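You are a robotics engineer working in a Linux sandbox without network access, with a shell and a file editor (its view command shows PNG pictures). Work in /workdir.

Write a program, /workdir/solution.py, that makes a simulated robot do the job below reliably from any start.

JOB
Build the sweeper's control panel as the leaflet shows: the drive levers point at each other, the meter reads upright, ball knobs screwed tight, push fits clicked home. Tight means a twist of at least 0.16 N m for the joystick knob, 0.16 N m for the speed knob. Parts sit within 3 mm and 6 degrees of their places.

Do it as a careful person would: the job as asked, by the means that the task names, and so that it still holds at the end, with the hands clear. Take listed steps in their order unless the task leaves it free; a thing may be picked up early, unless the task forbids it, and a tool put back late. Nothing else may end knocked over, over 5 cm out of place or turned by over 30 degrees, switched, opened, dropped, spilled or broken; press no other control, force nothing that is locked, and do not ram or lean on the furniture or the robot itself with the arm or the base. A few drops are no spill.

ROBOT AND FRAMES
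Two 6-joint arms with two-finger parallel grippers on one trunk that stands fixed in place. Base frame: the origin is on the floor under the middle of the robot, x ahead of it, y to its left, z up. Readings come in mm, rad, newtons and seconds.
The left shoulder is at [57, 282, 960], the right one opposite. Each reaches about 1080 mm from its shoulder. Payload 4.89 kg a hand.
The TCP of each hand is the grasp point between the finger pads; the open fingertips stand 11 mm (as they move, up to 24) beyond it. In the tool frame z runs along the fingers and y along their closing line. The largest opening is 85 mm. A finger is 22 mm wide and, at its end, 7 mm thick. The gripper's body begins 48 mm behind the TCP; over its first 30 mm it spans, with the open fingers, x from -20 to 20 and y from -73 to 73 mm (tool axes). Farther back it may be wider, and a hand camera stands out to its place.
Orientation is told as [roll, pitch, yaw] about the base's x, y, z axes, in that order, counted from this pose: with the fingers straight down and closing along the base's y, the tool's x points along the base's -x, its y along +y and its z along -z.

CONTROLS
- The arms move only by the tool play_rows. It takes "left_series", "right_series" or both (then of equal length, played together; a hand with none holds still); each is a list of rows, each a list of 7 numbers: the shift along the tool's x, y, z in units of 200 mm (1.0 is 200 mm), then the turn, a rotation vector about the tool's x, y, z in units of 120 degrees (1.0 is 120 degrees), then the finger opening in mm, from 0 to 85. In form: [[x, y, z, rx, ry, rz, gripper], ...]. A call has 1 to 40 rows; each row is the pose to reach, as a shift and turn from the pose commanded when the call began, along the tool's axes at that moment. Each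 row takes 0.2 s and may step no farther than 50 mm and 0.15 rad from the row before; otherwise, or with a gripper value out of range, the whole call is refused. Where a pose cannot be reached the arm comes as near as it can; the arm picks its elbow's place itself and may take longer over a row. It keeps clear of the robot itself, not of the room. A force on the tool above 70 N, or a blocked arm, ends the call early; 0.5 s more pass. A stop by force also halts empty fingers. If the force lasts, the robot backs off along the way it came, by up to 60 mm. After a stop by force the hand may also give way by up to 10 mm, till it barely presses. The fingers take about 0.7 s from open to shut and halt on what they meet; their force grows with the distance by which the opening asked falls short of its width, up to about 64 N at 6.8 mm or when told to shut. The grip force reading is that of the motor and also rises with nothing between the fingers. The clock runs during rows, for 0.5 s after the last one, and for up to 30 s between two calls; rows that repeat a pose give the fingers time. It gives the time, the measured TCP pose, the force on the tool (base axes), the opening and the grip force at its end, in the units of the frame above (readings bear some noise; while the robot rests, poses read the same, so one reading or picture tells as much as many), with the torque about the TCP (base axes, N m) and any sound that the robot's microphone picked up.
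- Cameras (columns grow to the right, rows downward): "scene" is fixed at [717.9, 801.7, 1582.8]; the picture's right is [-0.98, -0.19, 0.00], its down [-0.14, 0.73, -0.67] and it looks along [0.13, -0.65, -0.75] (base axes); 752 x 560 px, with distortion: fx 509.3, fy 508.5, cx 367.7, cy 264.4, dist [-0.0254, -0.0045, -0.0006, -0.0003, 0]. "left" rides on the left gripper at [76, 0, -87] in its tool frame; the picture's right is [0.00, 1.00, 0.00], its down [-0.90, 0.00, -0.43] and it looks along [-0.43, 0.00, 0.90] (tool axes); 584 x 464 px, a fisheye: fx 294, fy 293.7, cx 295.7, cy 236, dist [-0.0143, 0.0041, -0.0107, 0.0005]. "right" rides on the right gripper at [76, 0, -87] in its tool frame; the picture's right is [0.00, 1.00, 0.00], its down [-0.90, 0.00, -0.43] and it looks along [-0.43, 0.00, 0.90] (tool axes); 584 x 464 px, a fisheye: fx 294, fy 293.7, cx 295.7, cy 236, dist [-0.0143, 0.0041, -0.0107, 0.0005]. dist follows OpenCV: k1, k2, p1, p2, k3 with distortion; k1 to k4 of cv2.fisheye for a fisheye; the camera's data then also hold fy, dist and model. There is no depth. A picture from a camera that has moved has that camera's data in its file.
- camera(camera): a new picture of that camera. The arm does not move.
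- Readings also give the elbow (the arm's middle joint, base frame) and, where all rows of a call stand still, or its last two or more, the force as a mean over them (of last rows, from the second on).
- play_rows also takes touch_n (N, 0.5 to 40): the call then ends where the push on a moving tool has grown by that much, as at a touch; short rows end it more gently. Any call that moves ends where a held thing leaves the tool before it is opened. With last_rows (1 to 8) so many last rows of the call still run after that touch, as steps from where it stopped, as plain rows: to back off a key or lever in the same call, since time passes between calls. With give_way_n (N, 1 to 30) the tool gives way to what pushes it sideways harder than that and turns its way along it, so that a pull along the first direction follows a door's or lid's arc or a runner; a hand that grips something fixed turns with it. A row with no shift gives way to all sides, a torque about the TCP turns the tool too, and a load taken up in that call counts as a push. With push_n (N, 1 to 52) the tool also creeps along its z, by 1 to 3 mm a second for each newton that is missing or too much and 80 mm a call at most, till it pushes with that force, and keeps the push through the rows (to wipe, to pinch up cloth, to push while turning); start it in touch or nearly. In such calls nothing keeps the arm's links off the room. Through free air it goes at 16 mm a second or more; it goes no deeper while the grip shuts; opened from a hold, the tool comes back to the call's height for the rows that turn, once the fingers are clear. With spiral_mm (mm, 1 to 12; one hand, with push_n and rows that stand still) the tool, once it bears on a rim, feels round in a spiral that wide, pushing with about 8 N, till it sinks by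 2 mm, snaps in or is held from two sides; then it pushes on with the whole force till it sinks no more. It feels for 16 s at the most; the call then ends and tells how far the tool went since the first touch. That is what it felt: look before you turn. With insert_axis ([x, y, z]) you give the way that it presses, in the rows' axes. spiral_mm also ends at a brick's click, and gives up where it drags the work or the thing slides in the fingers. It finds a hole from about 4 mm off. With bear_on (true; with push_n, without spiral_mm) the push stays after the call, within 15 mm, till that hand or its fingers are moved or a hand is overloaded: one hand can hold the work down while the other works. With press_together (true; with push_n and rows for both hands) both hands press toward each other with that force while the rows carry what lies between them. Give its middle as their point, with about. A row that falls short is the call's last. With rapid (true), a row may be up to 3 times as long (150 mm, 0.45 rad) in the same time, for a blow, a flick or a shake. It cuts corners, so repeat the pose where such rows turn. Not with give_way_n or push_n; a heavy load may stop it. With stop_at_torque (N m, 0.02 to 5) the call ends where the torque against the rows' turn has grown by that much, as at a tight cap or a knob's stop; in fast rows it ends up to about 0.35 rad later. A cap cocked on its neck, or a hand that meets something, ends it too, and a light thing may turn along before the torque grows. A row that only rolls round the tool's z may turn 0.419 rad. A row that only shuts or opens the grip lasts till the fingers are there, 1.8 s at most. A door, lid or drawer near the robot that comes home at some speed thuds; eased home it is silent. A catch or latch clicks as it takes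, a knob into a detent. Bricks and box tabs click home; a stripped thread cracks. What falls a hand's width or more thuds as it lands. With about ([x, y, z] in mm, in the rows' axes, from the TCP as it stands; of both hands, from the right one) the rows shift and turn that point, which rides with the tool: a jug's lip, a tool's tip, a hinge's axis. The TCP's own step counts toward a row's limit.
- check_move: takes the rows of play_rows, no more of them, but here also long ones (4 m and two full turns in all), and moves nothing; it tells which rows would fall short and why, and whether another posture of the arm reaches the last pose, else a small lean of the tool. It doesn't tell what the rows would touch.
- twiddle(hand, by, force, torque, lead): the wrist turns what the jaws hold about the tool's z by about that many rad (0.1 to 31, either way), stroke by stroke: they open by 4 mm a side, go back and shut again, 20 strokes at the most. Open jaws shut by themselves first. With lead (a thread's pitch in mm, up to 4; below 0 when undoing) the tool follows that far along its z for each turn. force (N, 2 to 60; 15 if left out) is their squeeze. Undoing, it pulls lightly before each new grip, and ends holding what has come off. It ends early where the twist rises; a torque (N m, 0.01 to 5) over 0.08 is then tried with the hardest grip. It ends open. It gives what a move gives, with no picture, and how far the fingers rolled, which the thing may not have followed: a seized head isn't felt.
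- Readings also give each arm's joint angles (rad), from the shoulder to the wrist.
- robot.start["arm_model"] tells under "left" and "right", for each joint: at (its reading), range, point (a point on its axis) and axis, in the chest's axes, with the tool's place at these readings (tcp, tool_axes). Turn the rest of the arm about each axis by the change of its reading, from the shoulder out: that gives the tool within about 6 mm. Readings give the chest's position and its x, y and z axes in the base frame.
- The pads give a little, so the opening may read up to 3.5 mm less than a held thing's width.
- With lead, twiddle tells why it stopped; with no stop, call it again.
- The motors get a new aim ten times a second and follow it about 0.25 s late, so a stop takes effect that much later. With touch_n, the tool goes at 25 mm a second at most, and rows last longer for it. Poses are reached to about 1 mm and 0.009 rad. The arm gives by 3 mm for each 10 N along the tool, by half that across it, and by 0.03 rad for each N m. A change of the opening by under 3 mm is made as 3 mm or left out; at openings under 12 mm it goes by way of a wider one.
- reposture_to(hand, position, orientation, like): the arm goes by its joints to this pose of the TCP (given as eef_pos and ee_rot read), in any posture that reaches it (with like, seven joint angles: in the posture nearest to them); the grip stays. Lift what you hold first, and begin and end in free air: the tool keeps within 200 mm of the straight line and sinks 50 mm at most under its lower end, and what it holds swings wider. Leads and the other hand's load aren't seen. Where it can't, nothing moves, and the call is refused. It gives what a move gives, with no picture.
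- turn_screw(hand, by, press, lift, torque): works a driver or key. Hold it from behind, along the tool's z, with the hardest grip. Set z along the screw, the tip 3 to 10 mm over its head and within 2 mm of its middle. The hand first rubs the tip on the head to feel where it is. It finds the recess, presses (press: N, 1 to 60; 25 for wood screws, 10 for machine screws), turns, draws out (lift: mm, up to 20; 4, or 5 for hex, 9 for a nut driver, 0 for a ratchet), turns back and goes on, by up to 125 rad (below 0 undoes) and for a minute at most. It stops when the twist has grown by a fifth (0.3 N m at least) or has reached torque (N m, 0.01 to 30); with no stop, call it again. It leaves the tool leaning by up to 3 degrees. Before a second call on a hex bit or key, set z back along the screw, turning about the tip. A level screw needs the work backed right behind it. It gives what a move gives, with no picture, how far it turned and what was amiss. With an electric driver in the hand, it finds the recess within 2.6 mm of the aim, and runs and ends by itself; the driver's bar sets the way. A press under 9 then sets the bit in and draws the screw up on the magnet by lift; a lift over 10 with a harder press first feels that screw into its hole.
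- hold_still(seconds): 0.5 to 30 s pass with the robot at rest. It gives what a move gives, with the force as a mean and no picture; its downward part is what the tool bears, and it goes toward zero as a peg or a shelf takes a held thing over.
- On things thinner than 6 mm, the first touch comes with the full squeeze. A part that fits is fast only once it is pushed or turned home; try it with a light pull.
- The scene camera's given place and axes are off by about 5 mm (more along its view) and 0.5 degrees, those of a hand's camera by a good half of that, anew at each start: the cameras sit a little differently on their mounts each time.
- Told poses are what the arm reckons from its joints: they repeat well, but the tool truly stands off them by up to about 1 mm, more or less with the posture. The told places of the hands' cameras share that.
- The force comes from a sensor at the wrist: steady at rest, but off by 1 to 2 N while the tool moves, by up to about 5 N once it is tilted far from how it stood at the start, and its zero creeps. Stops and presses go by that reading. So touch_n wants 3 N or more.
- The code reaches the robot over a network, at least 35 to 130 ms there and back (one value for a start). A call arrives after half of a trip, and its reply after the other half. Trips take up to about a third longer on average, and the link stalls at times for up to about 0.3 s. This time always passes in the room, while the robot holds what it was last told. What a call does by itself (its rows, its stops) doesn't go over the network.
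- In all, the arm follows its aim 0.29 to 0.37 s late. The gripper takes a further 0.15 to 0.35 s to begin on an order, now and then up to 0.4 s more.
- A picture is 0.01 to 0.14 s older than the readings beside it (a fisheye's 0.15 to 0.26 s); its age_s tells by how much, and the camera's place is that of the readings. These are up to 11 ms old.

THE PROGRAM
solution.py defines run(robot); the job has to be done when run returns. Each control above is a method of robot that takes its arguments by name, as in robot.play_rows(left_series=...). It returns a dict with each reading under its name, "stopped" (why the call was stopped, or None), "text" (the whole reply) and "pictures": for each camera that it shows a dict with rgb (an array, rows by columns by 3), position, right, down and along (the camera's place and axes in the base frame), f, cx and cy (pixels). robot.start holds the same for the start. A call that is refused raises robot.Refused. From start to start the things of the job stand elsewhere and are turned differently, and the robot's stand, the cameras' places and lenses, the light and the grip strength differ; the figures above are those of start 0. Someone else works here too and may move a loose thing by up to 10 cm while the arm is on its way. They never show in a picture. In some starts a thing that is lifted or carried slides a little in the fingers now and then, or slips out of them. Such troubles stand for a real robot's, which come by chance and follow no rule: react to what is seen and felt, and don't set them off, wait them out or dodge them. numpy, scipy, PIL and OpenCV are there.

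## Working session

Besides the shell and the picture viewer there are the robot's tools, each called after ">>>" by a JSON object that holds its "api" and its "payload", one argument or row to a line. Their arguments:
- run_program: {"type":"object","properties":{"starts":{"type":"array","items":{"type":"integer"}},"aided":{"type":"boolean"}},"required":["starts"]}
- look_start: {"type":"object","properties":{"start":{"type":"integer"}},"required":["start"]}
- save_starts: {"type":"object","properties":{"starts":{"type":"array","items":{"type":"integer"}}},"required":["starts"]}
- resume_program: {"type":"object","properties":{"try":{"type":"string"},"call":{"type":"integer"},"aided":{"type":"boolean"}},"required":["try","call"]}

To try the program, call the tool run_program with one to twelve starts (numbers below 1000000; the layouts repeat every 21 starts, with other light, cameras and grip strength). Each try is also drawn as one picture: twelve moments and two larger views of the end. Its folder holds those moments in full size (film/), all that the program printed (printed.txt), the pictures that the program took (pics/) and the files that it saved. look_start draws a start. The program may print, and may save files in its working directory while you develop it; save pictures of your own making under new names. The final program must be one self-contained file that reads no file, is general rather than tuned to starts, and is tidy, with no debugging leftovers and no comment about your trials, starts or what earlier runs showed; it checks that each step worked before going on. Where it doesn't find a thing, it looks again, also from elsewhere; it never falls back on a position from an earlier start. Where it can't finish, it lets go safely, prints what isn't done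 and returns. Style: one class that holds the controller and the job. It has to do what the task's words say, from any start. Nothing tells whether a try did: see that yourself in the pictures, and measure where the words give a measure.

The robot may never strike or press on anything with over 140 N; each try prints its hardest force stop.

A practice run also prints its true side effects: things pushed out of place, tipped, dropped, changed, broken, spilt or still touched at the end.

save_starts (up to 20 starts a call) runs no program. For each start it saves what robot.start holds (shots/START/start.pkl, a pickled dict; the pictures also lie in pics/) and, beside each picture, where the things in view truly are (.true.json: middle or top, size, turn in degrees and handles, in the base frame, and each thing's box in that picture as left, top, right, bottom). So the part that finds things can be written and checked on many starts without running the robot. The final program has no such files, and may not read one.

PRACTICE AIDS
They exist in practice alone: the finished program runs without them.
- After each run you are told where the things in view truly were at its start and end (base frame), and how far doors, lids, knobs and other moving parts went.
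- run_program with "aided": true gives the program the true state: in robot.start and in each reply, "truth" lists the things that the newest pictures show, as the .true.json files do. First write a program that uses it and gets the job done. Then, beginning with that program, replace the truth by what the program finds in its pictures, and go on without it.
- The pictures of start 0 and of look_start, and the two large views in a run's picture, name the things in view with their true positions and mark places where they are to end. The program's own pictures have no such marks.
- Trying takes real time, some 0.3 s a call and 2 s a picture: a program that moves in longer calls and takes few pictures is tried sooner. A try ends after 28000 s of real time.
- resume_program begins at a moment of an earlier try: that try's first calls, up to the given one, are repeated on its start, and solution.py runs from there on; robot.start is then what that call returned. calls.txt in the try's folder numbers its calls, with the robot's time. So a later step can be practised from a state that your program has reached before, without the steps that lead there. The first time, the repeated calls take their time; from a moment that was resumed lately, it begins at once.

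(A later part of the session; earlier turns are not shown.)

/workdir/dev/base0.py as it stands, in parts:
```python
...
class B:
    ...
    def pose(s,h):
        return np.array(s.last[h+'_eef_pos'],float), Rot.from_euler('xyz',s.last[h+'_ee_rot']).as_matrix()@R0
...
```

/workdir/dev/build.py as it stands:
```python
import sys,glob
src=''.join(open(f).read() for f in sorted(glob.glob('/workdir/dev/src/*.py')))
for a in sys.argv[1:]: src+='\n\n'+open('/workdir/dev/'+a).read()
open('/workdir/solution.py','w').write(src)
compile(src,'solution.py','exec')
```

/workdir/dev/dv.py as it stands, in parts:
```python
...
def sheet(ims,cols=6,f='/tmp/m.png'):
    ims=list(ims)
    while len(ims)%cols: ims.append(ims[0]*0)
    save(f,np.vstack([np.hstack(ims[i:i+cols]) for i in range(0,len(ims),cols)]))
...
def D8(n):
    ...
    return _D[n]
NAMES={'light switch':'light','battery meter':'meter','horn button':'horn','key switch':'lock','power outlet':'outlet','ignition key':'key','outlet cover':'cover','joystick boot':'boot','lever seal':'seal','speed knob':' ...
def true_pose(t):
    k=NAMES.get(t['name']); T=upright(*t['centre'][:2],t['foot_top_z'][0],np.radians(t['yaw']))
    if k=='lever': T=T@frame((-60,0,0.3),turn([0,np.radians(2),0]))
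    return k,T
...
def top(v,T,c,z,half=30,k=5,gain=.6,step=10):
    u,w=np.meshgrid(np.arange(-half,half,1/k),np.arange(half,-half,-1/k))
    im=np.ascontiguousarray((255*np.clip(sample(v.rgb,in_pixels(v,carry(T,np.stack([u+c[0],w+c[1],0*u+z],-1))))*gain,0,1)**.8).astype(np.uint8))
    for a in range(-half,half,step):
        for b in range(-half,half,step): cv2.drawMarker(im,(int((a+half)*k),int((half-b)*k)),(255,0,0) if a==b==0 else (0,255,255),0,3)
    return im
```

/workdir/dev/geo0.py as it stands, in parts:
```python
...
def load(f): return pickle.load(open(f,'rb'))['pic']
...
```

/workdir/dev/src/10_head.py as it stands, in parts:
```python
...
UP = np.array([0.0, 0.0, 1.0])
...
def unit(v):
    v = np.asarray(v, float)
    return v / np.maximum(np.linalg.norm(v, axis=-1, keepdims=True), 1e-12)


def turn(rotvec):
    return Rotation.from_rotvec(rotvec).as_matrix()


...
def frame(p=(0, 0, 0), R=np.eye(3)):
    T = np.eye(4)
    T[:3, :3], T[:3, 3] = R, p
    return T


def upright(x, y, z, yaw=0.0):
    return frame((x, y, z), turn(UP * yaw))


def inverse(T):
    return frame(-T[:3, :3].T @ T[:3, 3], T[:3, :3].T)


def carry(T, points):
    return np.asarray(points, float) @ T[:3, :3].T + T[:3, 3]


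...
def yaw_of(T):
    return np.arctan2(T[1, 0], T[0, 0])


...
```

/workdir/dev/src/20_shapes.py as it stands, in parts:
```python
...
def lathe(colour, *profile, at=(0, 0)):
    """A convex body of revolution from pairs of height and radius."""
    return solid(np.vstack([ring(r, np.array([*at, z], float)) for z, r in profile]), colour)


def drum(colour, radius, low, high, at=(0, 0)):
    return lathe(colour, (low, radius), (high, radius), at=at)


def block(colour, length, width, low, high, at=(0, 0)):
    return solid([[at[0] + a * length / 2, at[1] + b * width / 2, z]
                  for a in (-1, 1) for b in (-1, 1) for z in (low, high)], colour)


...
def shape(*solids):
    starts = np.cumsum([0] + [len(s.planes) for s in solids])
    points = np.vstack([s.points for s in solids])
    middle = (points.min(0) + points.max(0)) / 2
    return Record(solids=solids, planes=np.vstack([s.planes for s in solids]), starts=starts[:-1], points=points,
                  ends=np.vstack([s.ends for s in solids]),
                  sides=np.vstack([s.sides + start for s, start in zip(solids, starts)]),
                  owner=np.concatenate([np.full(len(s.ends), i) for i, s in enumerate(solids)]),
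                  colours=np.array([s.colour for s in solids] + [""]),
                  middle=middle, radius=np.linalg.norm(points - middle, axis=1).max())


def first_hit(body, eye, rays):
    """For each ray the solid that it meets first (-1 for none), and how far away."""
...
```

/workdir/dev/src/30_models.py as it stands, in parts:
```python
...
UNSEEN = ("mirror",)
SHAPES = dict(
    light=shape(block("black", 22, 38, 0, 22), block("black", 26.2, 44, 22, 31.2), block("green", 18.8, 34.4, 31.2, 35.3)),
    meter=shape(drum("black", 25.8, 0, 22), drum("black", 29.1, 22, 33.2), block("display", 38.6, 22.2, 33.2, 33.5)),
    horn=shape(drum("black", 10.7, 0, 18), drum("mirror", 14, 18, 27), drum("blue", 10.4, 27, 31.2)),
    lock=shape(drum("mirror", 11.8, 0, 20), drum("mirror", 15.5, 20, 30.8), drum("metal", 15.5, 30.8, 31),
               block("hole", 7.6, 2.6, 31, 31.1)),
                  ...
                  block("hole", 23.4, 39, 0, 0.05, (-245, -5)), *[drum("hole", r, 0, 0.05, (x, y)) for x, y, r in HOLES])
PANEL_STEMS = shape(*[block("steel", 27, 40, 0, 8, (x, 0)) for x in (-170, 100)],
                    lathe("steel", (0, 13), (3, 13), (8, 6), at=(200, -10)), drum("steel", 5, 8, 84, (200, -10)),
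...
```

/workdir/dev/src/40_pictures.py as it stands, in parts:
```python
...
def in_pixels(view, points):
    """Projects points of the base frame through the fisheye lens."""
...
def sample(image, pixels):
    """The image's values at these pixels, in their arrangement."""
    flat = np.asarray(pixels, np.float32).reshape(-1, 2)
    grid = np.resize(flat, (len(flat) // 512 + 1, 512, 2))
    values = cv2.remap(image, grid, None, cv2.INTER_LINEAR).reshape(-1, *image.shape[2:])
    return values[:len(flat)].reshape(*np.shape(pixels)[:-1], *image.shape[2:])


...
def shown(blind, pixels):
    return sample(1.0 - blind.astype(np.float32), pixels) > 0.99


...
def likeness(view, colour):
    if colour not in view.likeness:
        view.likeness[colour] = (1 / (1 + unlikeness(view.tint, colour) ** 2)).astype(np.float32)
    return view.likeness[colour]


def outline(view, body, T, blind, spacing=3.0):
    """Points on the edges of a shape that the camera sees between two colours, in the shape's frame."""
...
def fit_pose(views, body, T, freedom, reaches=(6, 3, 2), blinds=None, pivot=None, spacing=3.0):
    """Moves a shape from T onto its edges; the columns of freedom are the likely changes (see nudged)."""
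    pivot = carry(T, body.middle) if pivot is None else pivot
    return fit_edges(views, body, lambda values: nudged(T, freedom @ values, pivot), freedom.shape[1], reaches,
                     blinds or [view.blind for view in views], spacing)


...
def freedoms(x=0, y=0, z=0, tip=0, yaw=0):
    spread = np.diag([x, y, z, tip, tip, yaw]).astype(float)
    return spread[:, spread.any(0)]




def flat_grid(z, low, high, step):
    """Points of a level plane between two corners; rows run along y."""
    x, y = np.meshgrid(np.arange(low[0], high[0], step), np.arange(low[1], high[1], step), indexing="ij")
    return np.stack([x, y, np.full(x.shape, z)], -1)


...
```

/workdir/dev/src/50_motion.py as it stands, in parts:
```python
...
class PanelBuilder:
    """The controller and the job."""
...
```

View /tmp/m.png

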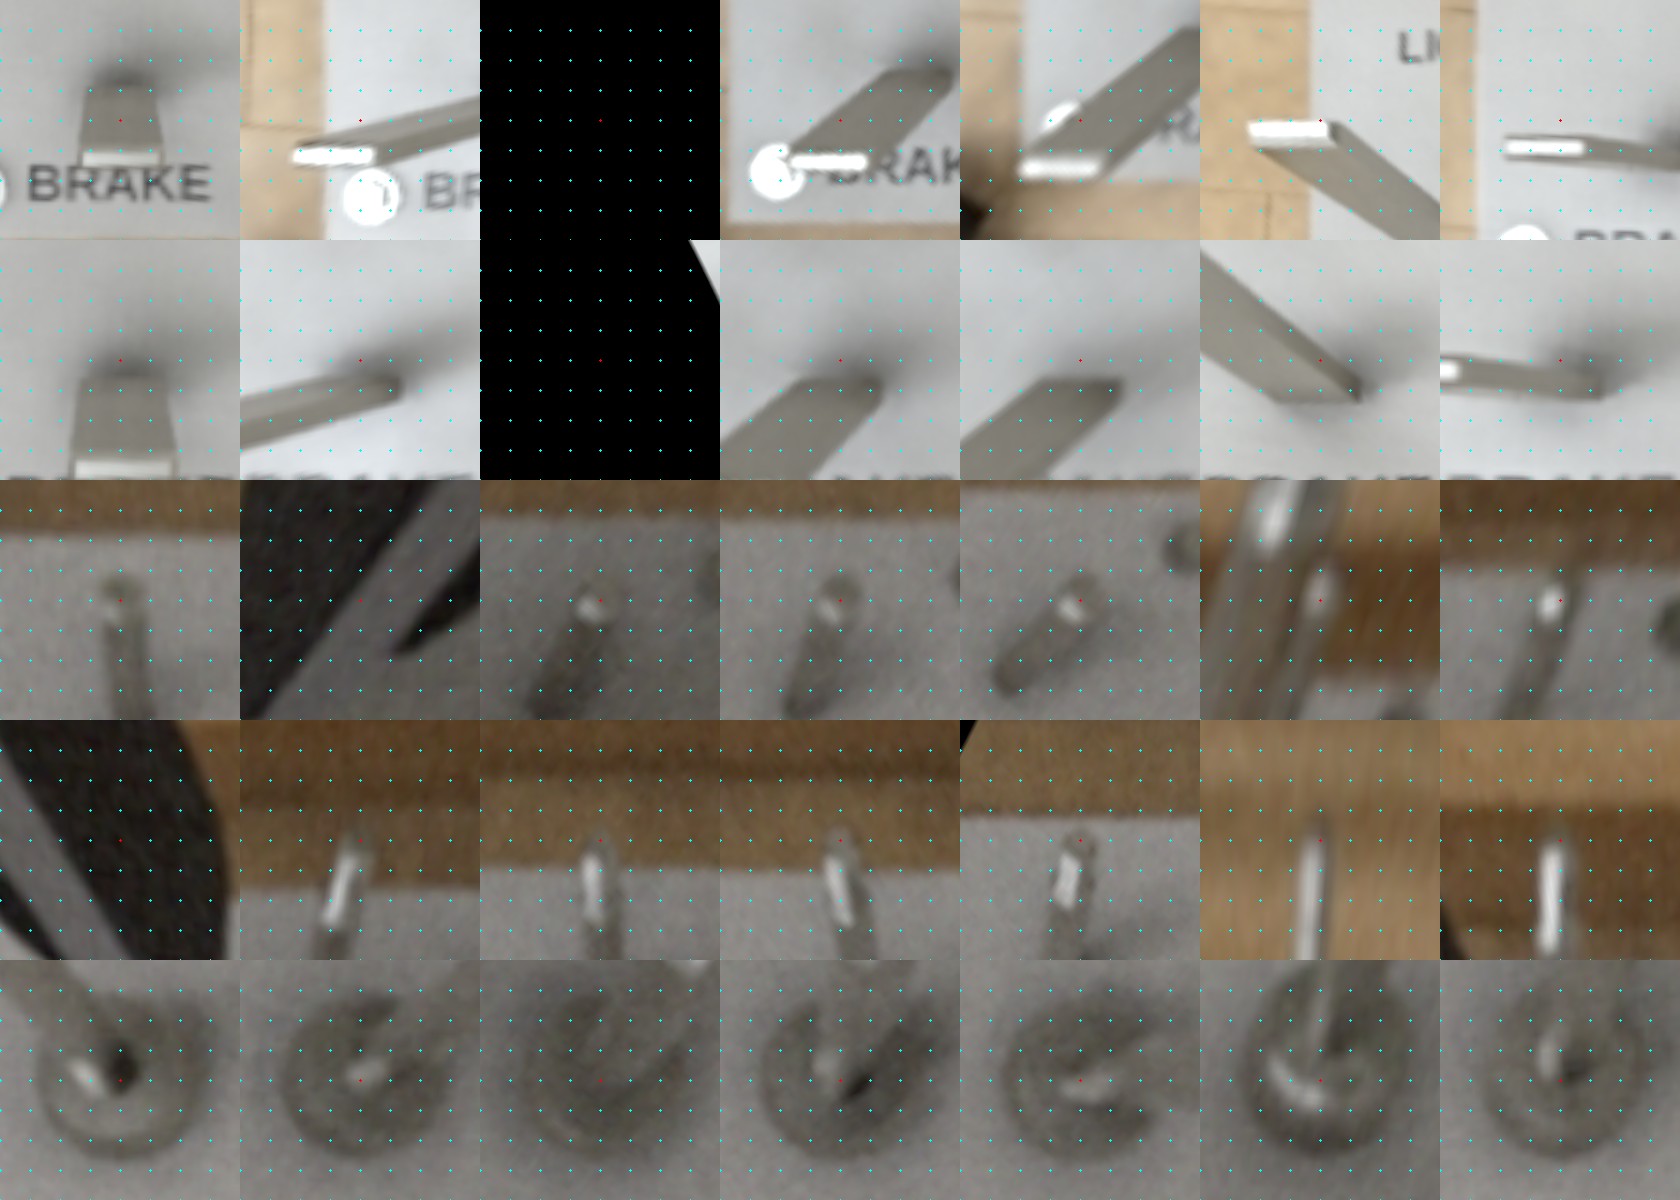

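```bash
cd /workdir/dev; python - <<'E'
s=open('src/30_models.py').read()
a=s.index('PANEL_STEMS = ')
s=s[:a]+'''PANEL_STEMS = shape(*[block("steel", 26, 38.5, 0, 7, (x, 0)) for x in (-170, 100)],
                    lathe("steel", (0, 13), (3, 13), (8, 6), at=(200, -10)), drum("steel", 5, 8, 84, (200, -10)),
                    drum("steel", 4, 84, 98, (200, -10)), drum("steel", 3.8, 0, 38, (165, 85)),
                    drum("steel", 3, 38, 52, (165, 85)), drum("steel", 3.2, 0, 30, (240, 85)),
                    block("steel", 14, 3.5, 0, 45, (-245, -90)))
'''
open('src/30_models.py','w').write(s)
open('src/45_finding.py','w').write('''

def templates(body, yaw, step):
    """For each colour of a shape as seen from above a kernel that rewards it inside and blames it round about."""
    reach = step * np.ceil(np.hypot(*np.abs(body.points[:, :2]).max(0)) / step + 5)
    grid = flat_grid(0, (-reach, -reach), (reach + 1, reach + 1), step)
    local, eye = carry(upright(0, 0, 0, -yaw), grid), UP * 1e4
    near = ((local[..., :2] >= body.points[:, :2].min(0)) & (local[..., :2] <= body.points[:, :2].max(0))).all(-1)
    hit = np.full(near.shape, -1)
    hit[near] = first_hit(body, eye, unit(local[near] - eye))[0]
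    kernels = {}
    for colour in set(body.colours[hit[hit >= 0]]) - set(UNSEEN):
        inside = (body.colours[hit] == colour).astype(np.uint8)
        if inside.sum() * step ** 2 > 60:
            around = cv2.dilate(inside, np.ones((9, 9), np.uint8)) - cv2.dilate(inside, np.ones((3, 3), np.uint8))
            kernels[colour] = (inside / inside.sum() - 0.7 * around / around.sum()).astype(np.float32)
    return kernels


def candidates(views, body, foot, level, yaws, low, high, count):
    """The likeliest poses of an upright shape between two corners; level is the height of its outline."""
    step = 2.0
    grid = flat_grid(foot + level, low, high, step)
    pixels = [in_pixels(view, grid) for view in views]
    seen = [shown(view.blind, where) for view, where in zip(views, pixels)]
    maps = {colour: sum(sample(likeness(view, colour), where) * ok for view, where, ok in zip(views, pixels, seen))
            / (sum(seen) + 0.05).astype(np.float32) for colour in set(body.colours[:-1]) - set(UNSEEN)}
    scores = np.array([np.mean([cv2.filter2D(maps[colour], -1, kernel, borderType=cv2.BORDER_CONSTANT)
                                for colour, kernel in templates(body, yaw, step).items()], axis=0) for yaw in yaws])
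    best, found = scores.max(0), []
    while len(found) < count and best.max() > 0.12:
        i, j = np.unravel_index(best.argmax(), best.shape)
        found.append(upright(*grid[i, j, :2], foot, yaws[scores[:, i, j].argmax()]))
        local = carry(inverse(found[-1]), grid)[..., :2]
        best[(np.abs(local) < np.abs(body.points[:, :2]).max(0) + 6).all(-1)] = 0
    return found


def agreement(views, body, T, blinds=None):
    """How well a shape's colours match those of the pictures, from 0 to 1."""
    totals = {}
    for view, blind in zip(views, blinds or [view.blind for view in views]):
        eye = carry(inverse(T), view.pose[:3, 3])
        rays = unit(body.samples - eye)
        hit, depth = first_hit(body, eye, rays)
        pixels = in_pixels(view, carry(T, body.samples))
        ok = shown(blind, pixels)
        for colour in set(body.colours[hit[ok & (hit >= 0)]]) - set(UNSEEN):
            totals.setdefault(colour, []).extend(sample(likeness(view, colour), pixels[ok & (body.colours[hit] == colour)]))
    means = [np.mean(values) for values in totals.values() if len(values) > 5]
    return float(np.mean(means)) if means else 0.0
''')
s=open('src/20_shapes.py').read()
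s=s.replace('''    return Record(solids=solids, planes''','''    chance = np.random.default_rng(0)
    samples = [chance.dirichlet(np.full(len(s.points), 2 / len(s.points)), 400 // len(solids)) @ s.points for s in solids]
    return Record(solids=solids, samples=np.vstack(samples), planes''')
open('src/20_shapes.py','w').write(s)
E
python build.py; cat > t11.py <<'E'
from dv import *
import sys
LEV=dict(light=(750,33),meter=(750,33),horn=(750,31),lock=(750,31),outlet=(750,28),key=(754,32),cover=(750,17),boot=(750,10),seal=(750,8),speed=(750,12.5),joystick=(750,15),brake=(750,30),broom=(750,21),lever=(752.3,120),rest=(756,97),bar=(756,118))
ROUND=('horn','lock','outlet','cover','boot','speed','joystick','broom')
for n in map(int,sys.argv[1:]):
    d=D8(n); tr=[true_pose(t) for t in d.truth if t['name'] in NAMES]; print('start',n); t0=time.time()
    for k,(foot,lev) in LEV.items():
        left=k in('light','meter','seal','lever','rest')
        vs=[d.views[i] for i in ((3,4,5) if left else (6,9,10,11,12))]
        low,high=((580,200),(1150,680)) if left else ((580,-680),(1200,-20 if k=='bar' else -220))
        yaws=[0] if k in ROUND else np.radians(np.arange(-120,-59,4) if k in('lever','rest','bar') else np.arange(-180,0,15))
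        out=[]
        for T in candidates(vs,SHAPES[k],foot,lev,yaws,low,high,4):
            if k=='lever': T=T@frame(R=turn([0,np.radians(2),0]))
            f=fit_pose(vs,SHAPES[k],T,freedoms(4,4,0,3 if k in('key','lever') else 0,0 if k in ROUND and k!='lock' else 6))
            a=agreement(vs,SHAPES[k],f.pose)
            m=min([(np.linalg.norm(TT[:2,3]-f.pose[:2,3]),kk) for kk,TT in tr])
            out.append(f"{m[1] if m[0]<15 else '?'}{'*' if m[1]==k and m[0]<15 else ''} {m[0] if m[0]<15 else 0:.1f} s{f.support:.2f} a{a:.2f}")
        print(f'  {k:9s}',' | '.join(out))
    print(round(time.time()-t0,1),'s')
E
python t11.py 22 27
```

```text
start 22
  light     light* 0.3 s0.79 a0.67 | ? 0.0 s0.21 a0.34 | ? 0.0 s0.18 a0.32 | seal 7.8 s0.10 a0.34
  meter     meter* 0.8 s0.86 a0.59 | ? 0.0 s0.07 a0.52 | ? 0.0 s0.16 a0.51 | ? 0.0 s0.21 a0.58
  horn      horn* 1.8 s0.67 a0.68 | ? 0.0 s0.41 a0.28 | cover 3.0 s0.29 a0.42
  lock      lock* 1.9 s0.66 a0.79 | ? 0.0 s0.20 a0.70 | ? 0.0 s0.22 a0.61 | ? 0.0 s0.10 a0.59
  outlet    outlet* 0.1 s0.60 a0.83 | boot 2.4 s0.41 a0.80 | ? 0.0 s0.22 a0.67 | ? 0.0 s0.23 a0.80
  key       key* 1.3 s0.75 a1.00 | ? 0.0 s0.34 a0.40 | key* 6.3 s0.39 a0.69 | ? 0.0 s0.26 a0.74
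  cover     cover* 1.7 s0.76 a0.99 | ? 0.0 s0.21 a0.67 | ? 0.0 s0.14 a0.66 | ? 0.0 s0.11 a0.66
  boot      boot* 3.0 s0.56 a1.00 | ? 0.0 s0.14 a0.85 | ? 0.0 s0.20 a0.91 | ? 0.0 s0.17 a0.71
  seal      seal* 0.4 s0.93 a0.94 | seal* 0.5 s0.83 a0.78 | ? 0.0 s0.23 a0.64 | ? 0.0 s0.17 a0.70
  speed     ? 0.0 s0.74 a0.96 | ? 0.0 s0.09 a0.97 | ? 0.0 s0.24 a0.97 | ? 0.0 s0.22 a0.97
  joystick  ? 0.0 s0.65 a0.94 | ? 0.0 s0.45 a1.00 | boot 7.9 s0.41 a0.99 | ? 0.0 s0.24 a0.92
  brake     ? 0.0 s0.63 a0.98 | ? 0.0 s0.23 a0.66 | ? 0.0 s0.20 a0.74 | ? 0.0 s0.17 a0.56
  broom     ? 0.0 s0.65 a1.00 | ? 0.0 s0.07 a0.53 | ? 0.0 s0.06 a0.28 | ? 0.0 s0.07 a0.25
  lever     lever* 1.9 s0.74 a0.78 | lever* 8.6 s0.39 a0.68 | ? 0.0 s0.16 a0.58 | lever* 14.3 s0.26 a0.68
  rest      rest* 9.7 s0.34 a0.74 | ? 0.0 s0.19 a0.63 | ? 0.0 s0.24 a0.59 | ? 0.0 s0.13 a0.45
  bar       bar* 7.7 s0.45 a0.83 | bar* 3.4 s0.64 a0.90 | ? 0.0 s0.21 a0.54 | ? 0.0 s0.23 a0.54
3.6 s
start 27
  light     light* 0.8 s0.81 a0.69 | ? 0.0 s0.28 a0.41 | ? 0.0 s0.23 a0.31 | seal 11.0 s0.20 a0.37
  meter     ? 0.0 s0.10 a0.54 | meter* 1.2 s0.88 a0.57 | ? 0.0 s0.15 a0.51 | ? 0.0 s0.08 a0.53
  horn      horn* 1.0 s0.78 a0.70 | ? 0.0 s0.18 a0.15 | cover 2.3 s0.35 a0.44 | ? 0.0 s0.32 a0.55
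  lock      lock* 0.8 s0.68 a0.72 | ? 0.0 s0.18 a0.63 | ? 0.0 s0.23 a0.55 | ? 0.0 s0.11 a0.53
  outlet    outlet* 0.7 s0.79 a0.85 | boot 1.6 s0.46 a0.74 | ? 0.0 s0.26 a0.40 | ? 0.0 s0.18 a0.62
  key       key* 1.8 s0.85 a0.99 | ? 0.0 s0.26 a0.45 | ? 0.0 s0.26 a0.64 | ? 0.0 s0.26 a0.33
  cover     cover* 1.1 s0.76 a0.97 | ? 0.0 s0.19 a0.41 | ? 0.0 s0.13 a0.39 | ? 0.0 s0.07 a0.37
  boot      boot* 3.0 s0.50 a0.99 | ? 0.0 s0.13 a0.75 | outlet 2.8 s0.27 a0.87 | ? 0.0 s0.34 a0.79
  seal      seal* 0.3 s0.89 a0.92 | seal* 0.8 s0.82 a0.75 | ? 0.0 s0.18 a0.67 | ? 0.0 s0.20 a0.70
  speed     ? 0.0 s0.86 a0.99 | ? 0.0 s0.24 a1.00 | ? 0.0 s0.28 a1.00 | ? 0.0 s0.16 a0.94
  joystick  ? 0.0 s0.83 a0.89 | outlet 2.5 s0.40 a0.91 | boot 10.2 s0.37 a0.98 | ? 0.0 s0.29 a0.97
  brake     ? 0.0 s0.60 a1.00 | ? 0.0 s0.18 a0.64 | ? 0.0 s0.23 a0.52 | ? 0.0 s0.18 a0.46
  broom     ? 0.0 s0.76 a1.00 | ? 0.0 s0.05 a0.41 | ? 0.0 s0.11 a0.29 | ? 0.0 s0.06 a0.41
  lever     lever* 1.6 s0.84 a0.80 | lever* 10.7 s0.37 a0.58 | ? 0.0 s0.16 a0.53 | lever* 10.0 s0.30 a0.47
  rest      ? 0.0 s0.21 a0.70 | rest* 0.7 s0.57 a0.83 | ? 0.0 s0.18 a0.63 | ? 0.0 s0.12 a0.47
  bar       bar* 1.1 s0.59 a0.90 | ? 0.0 s0.41 a0.65 | ? 0.0 s0.32 a0.48 | ? 0.0 s0.23 a0.50
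3.8 s
```

```bash
cd /workdir/dev; cat > t12.py <<'E'
from dv import *
import json
TR={}
for n in range(21):
    T=[]
    for f in glob.glob(f'/workdir/shots/{n}/pics/*.true.json'):
        j=json.load(open(f)); j=j if isinstance(j,list) else j.get('things',j)
        for t in j:
            if not any(o['name']==t['name'] and np.hypot(*np.subtract(o['centre'],t['centre'])[:2])<10 for o in T): T.append(t)
    TR[n]=T
    L=sorted([t for t in T if t['name']=='drive lever'],key=lambda t:t['centre'][0]); R=[t for t in T if t['name']=='hand rest']; B=sorted([t for t in T if t['name']=='grab bar'],key=lambda t:t['centre'][0])
    F=inverse(upright(*L[0]['centre'],np.radians(L[0]['yaw']))); G=inverse(upright(*B[0]['centre'],np.radians(B[0]['yaw'])))
    print(n,L[0]['centre'][:2],L[0]['yaw'],[carry(F,t['centre'])[:2].round().tolist() for t in L[1:]+R],B[0]['centre'][:2],B[0]['yaw'],[carry(G,t['centre'])[:2].round().tolist() for t in B[1:]],sorted(set(t['name'] for t in T)-set(NAMES)),len(T))
pickle.dump(TR,open('truth21.pkl','wb'))
E
python t12.py
```

```text
0 [877.0, 469.0] -85.0 [[0.0, 60.0], [11.0, 121.0]] [1046.0, -191.0] -86.0 [[-0.0, 70.0]] ['control panel'] 16
1 [878.0, 460.0] -96.0 [[-0.0, 59.0], [11.0, 120.0]] [1057.0, -209.0] -93.0 [[0.0, 70.0]] ['control panel'] 16
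2 [930.0, 466.0] -89.0 [[0.0, 60.0], [11.0, 120.0]] [1040.0, -244.0] -92.0 [[-0.0, 70.0]] ['control panel'] 16
3 [892.0, 499.0] -88.0 [[1.0, 60.0], [11.0, 120.0]] [995.0, -220.0] -89.0 [[0.0, 70.0]] ['control panel'] 16
4 [915.0, 460.0] -95.0 [[-0.0, 60.0], [10.0, 119.0]] [1046.0, -245.0] -95.0 [[-1.0, 70.0]] ['control panel'] 16
5 [897.0, 461.0] -95.0 [[1.0, 60.0], [12.0, 119.0]] [1029.0, -219.0] -92.0 [[1.0, 70.0]] ['control panel'] 16
6 [909.0, 490.0] -105.0 [[0.0, 60.0], [10.0, 120.0]] [1006.0, -215.0] -90.0 [[-1.0, 70.0]] ['control panel'] 16
7 [870.0, 477.0] -88.0 [[0.0, 60.0], [10.0, 120.0]] [1052.0, -217.0] -89.0 [[0.0, 69.0]] ['control panel'] 16
8 [904.0, 469.0] -76.0 [[-0.0, 61.0], [10.0, 120.0]] [1025.0, -212.0] -90.0 [[1.0, 70.0]] ['control panel'] 16
9 [895.0, 500.0] -97.0 [[-0.0, 59.0], [9.0, 120.0]] [1016.0, -207.0] -86.0 [[1.0, 70.0]] ['control panel'] 16
10 [890.0, 446.0] -82.0 [[-1.0, 60.0], [10.0, 120.0]] [1052.0, -231.0] -89.0 [[-1.0, 70.0]] ['control panel'] 16
11 [890.0, 456.0] -84.0 [[0.0, 60.0], [11.0, 121.0]] [1048.0, -194.0] -96.0 [[-0.0, 70.0]] ['control panel'] 16
12 [897.0, 478.0] -86.0 [[0.0, 60.0], [10.0, 121.0]] [1036.0, -212.0] -84.0 [[0.0, 70.0]] ['control panel'] 16
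13 [876.0, 463.0] -95.0 [[1.0, 60.0], [11.0, 119.0]] [1040.0, -238.0] -92.0 [[-0.0, 70.0]] ['control panel'] 16
14 [910.0, 429.0] -97.0 [[1.0, 60.0], [11.0, 119.0]] [1043.0, -204.0] -98.0 [[-1.0, 70.0]] ['control panel'] 16
15 [900.0, 497.0] -110.0 [[1.0, 60.0], [11.0, 120.0]] [1053.0, -198.0] -81.0 [[-0.0, 70.0]] ['control panel'] 16
16 [880.0, 441.0] -82.0 [[0.0, 61.0], [11.0, 120.0]] [1049.0, -199.0] -112.0 [[-0.0, 70.0]] ['control panel'] 16
17 [889.0, 456.0] -72.0 [[-0.0, 60.0], [10.0, 120.0]] [1004.0, -211.0] -85.0 [[0.0, 69.0]] ['control panel'] 16
18 [911.0, 486.0] -99.0 [[-0.0, 60.0], [10.0, 120.0]] [1047.0, -181.0] -103.0 [[-1.0, 70.0]] ['control panel'] 16
19 [885.0, 485.0] -77.0 [[-0.0, 61.0], [10.0, 121.0]] [1050.0, -233.0] -97.0 [[1.0, 71.0]] ['control panel'] 16
20 [893.0, 457.0] -97.0 [[1.0, 61.0], [10.0, 120.0]] [1037.0, -234.0] -89.0 [[-1.0, 70.0]] ['control panel'] 16
```

```bash
cd /workdir/dev; cat > t10.py <<'E'
from dv import *
d=D8(22); tr=[true_pose(t) for t in d.truth if t['name'] in NAMES]
L=min([T for k,T in tr if k=='lever'],key=lambda T:T[0,3]); L=upright(*L[:2,3],750,yaw_of(L))
B=min([T for k,T in tr if k=='bar'],key=lambda T:T[0,3]); B=upright(*B[:2,3],750,yaw_of(B))
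K=[T for k,T in tr if k=='key'][0]; K=upright(*K[:2,3],750,yaw_of(K))
sheet([top(d.views[3],L,(0,0),40,200,1.5,step=20),top(d.views[9],B,(0,0),40,200,1.5,step=20),top(d.views[12],K,(0,0),18,50,6)],3)
b=PanelBuilder(Record(start=_st if False else d.start)); print(b.arms)
E
python t10.py
```

```text
{'left': namespace(base=array([ 59.98, 419.99, 959.9 ]), offset=np.float64(-133.98031832885704), span=np.float64(816.8978869649472), hand=np.float64(242.0767599950702), knuckle=np.float64(99.98613118649614), twist=3.05433), 'right': namespace(base=array([  59.82, -420.01,  959.9 ]), offset=np.float64(133.96483006808865), span=np.float64(817.0527737813304), hand=np.float64(241.9840599993624), knuckle=np.float64(100.06188566102557), twist=3.05433)}
```

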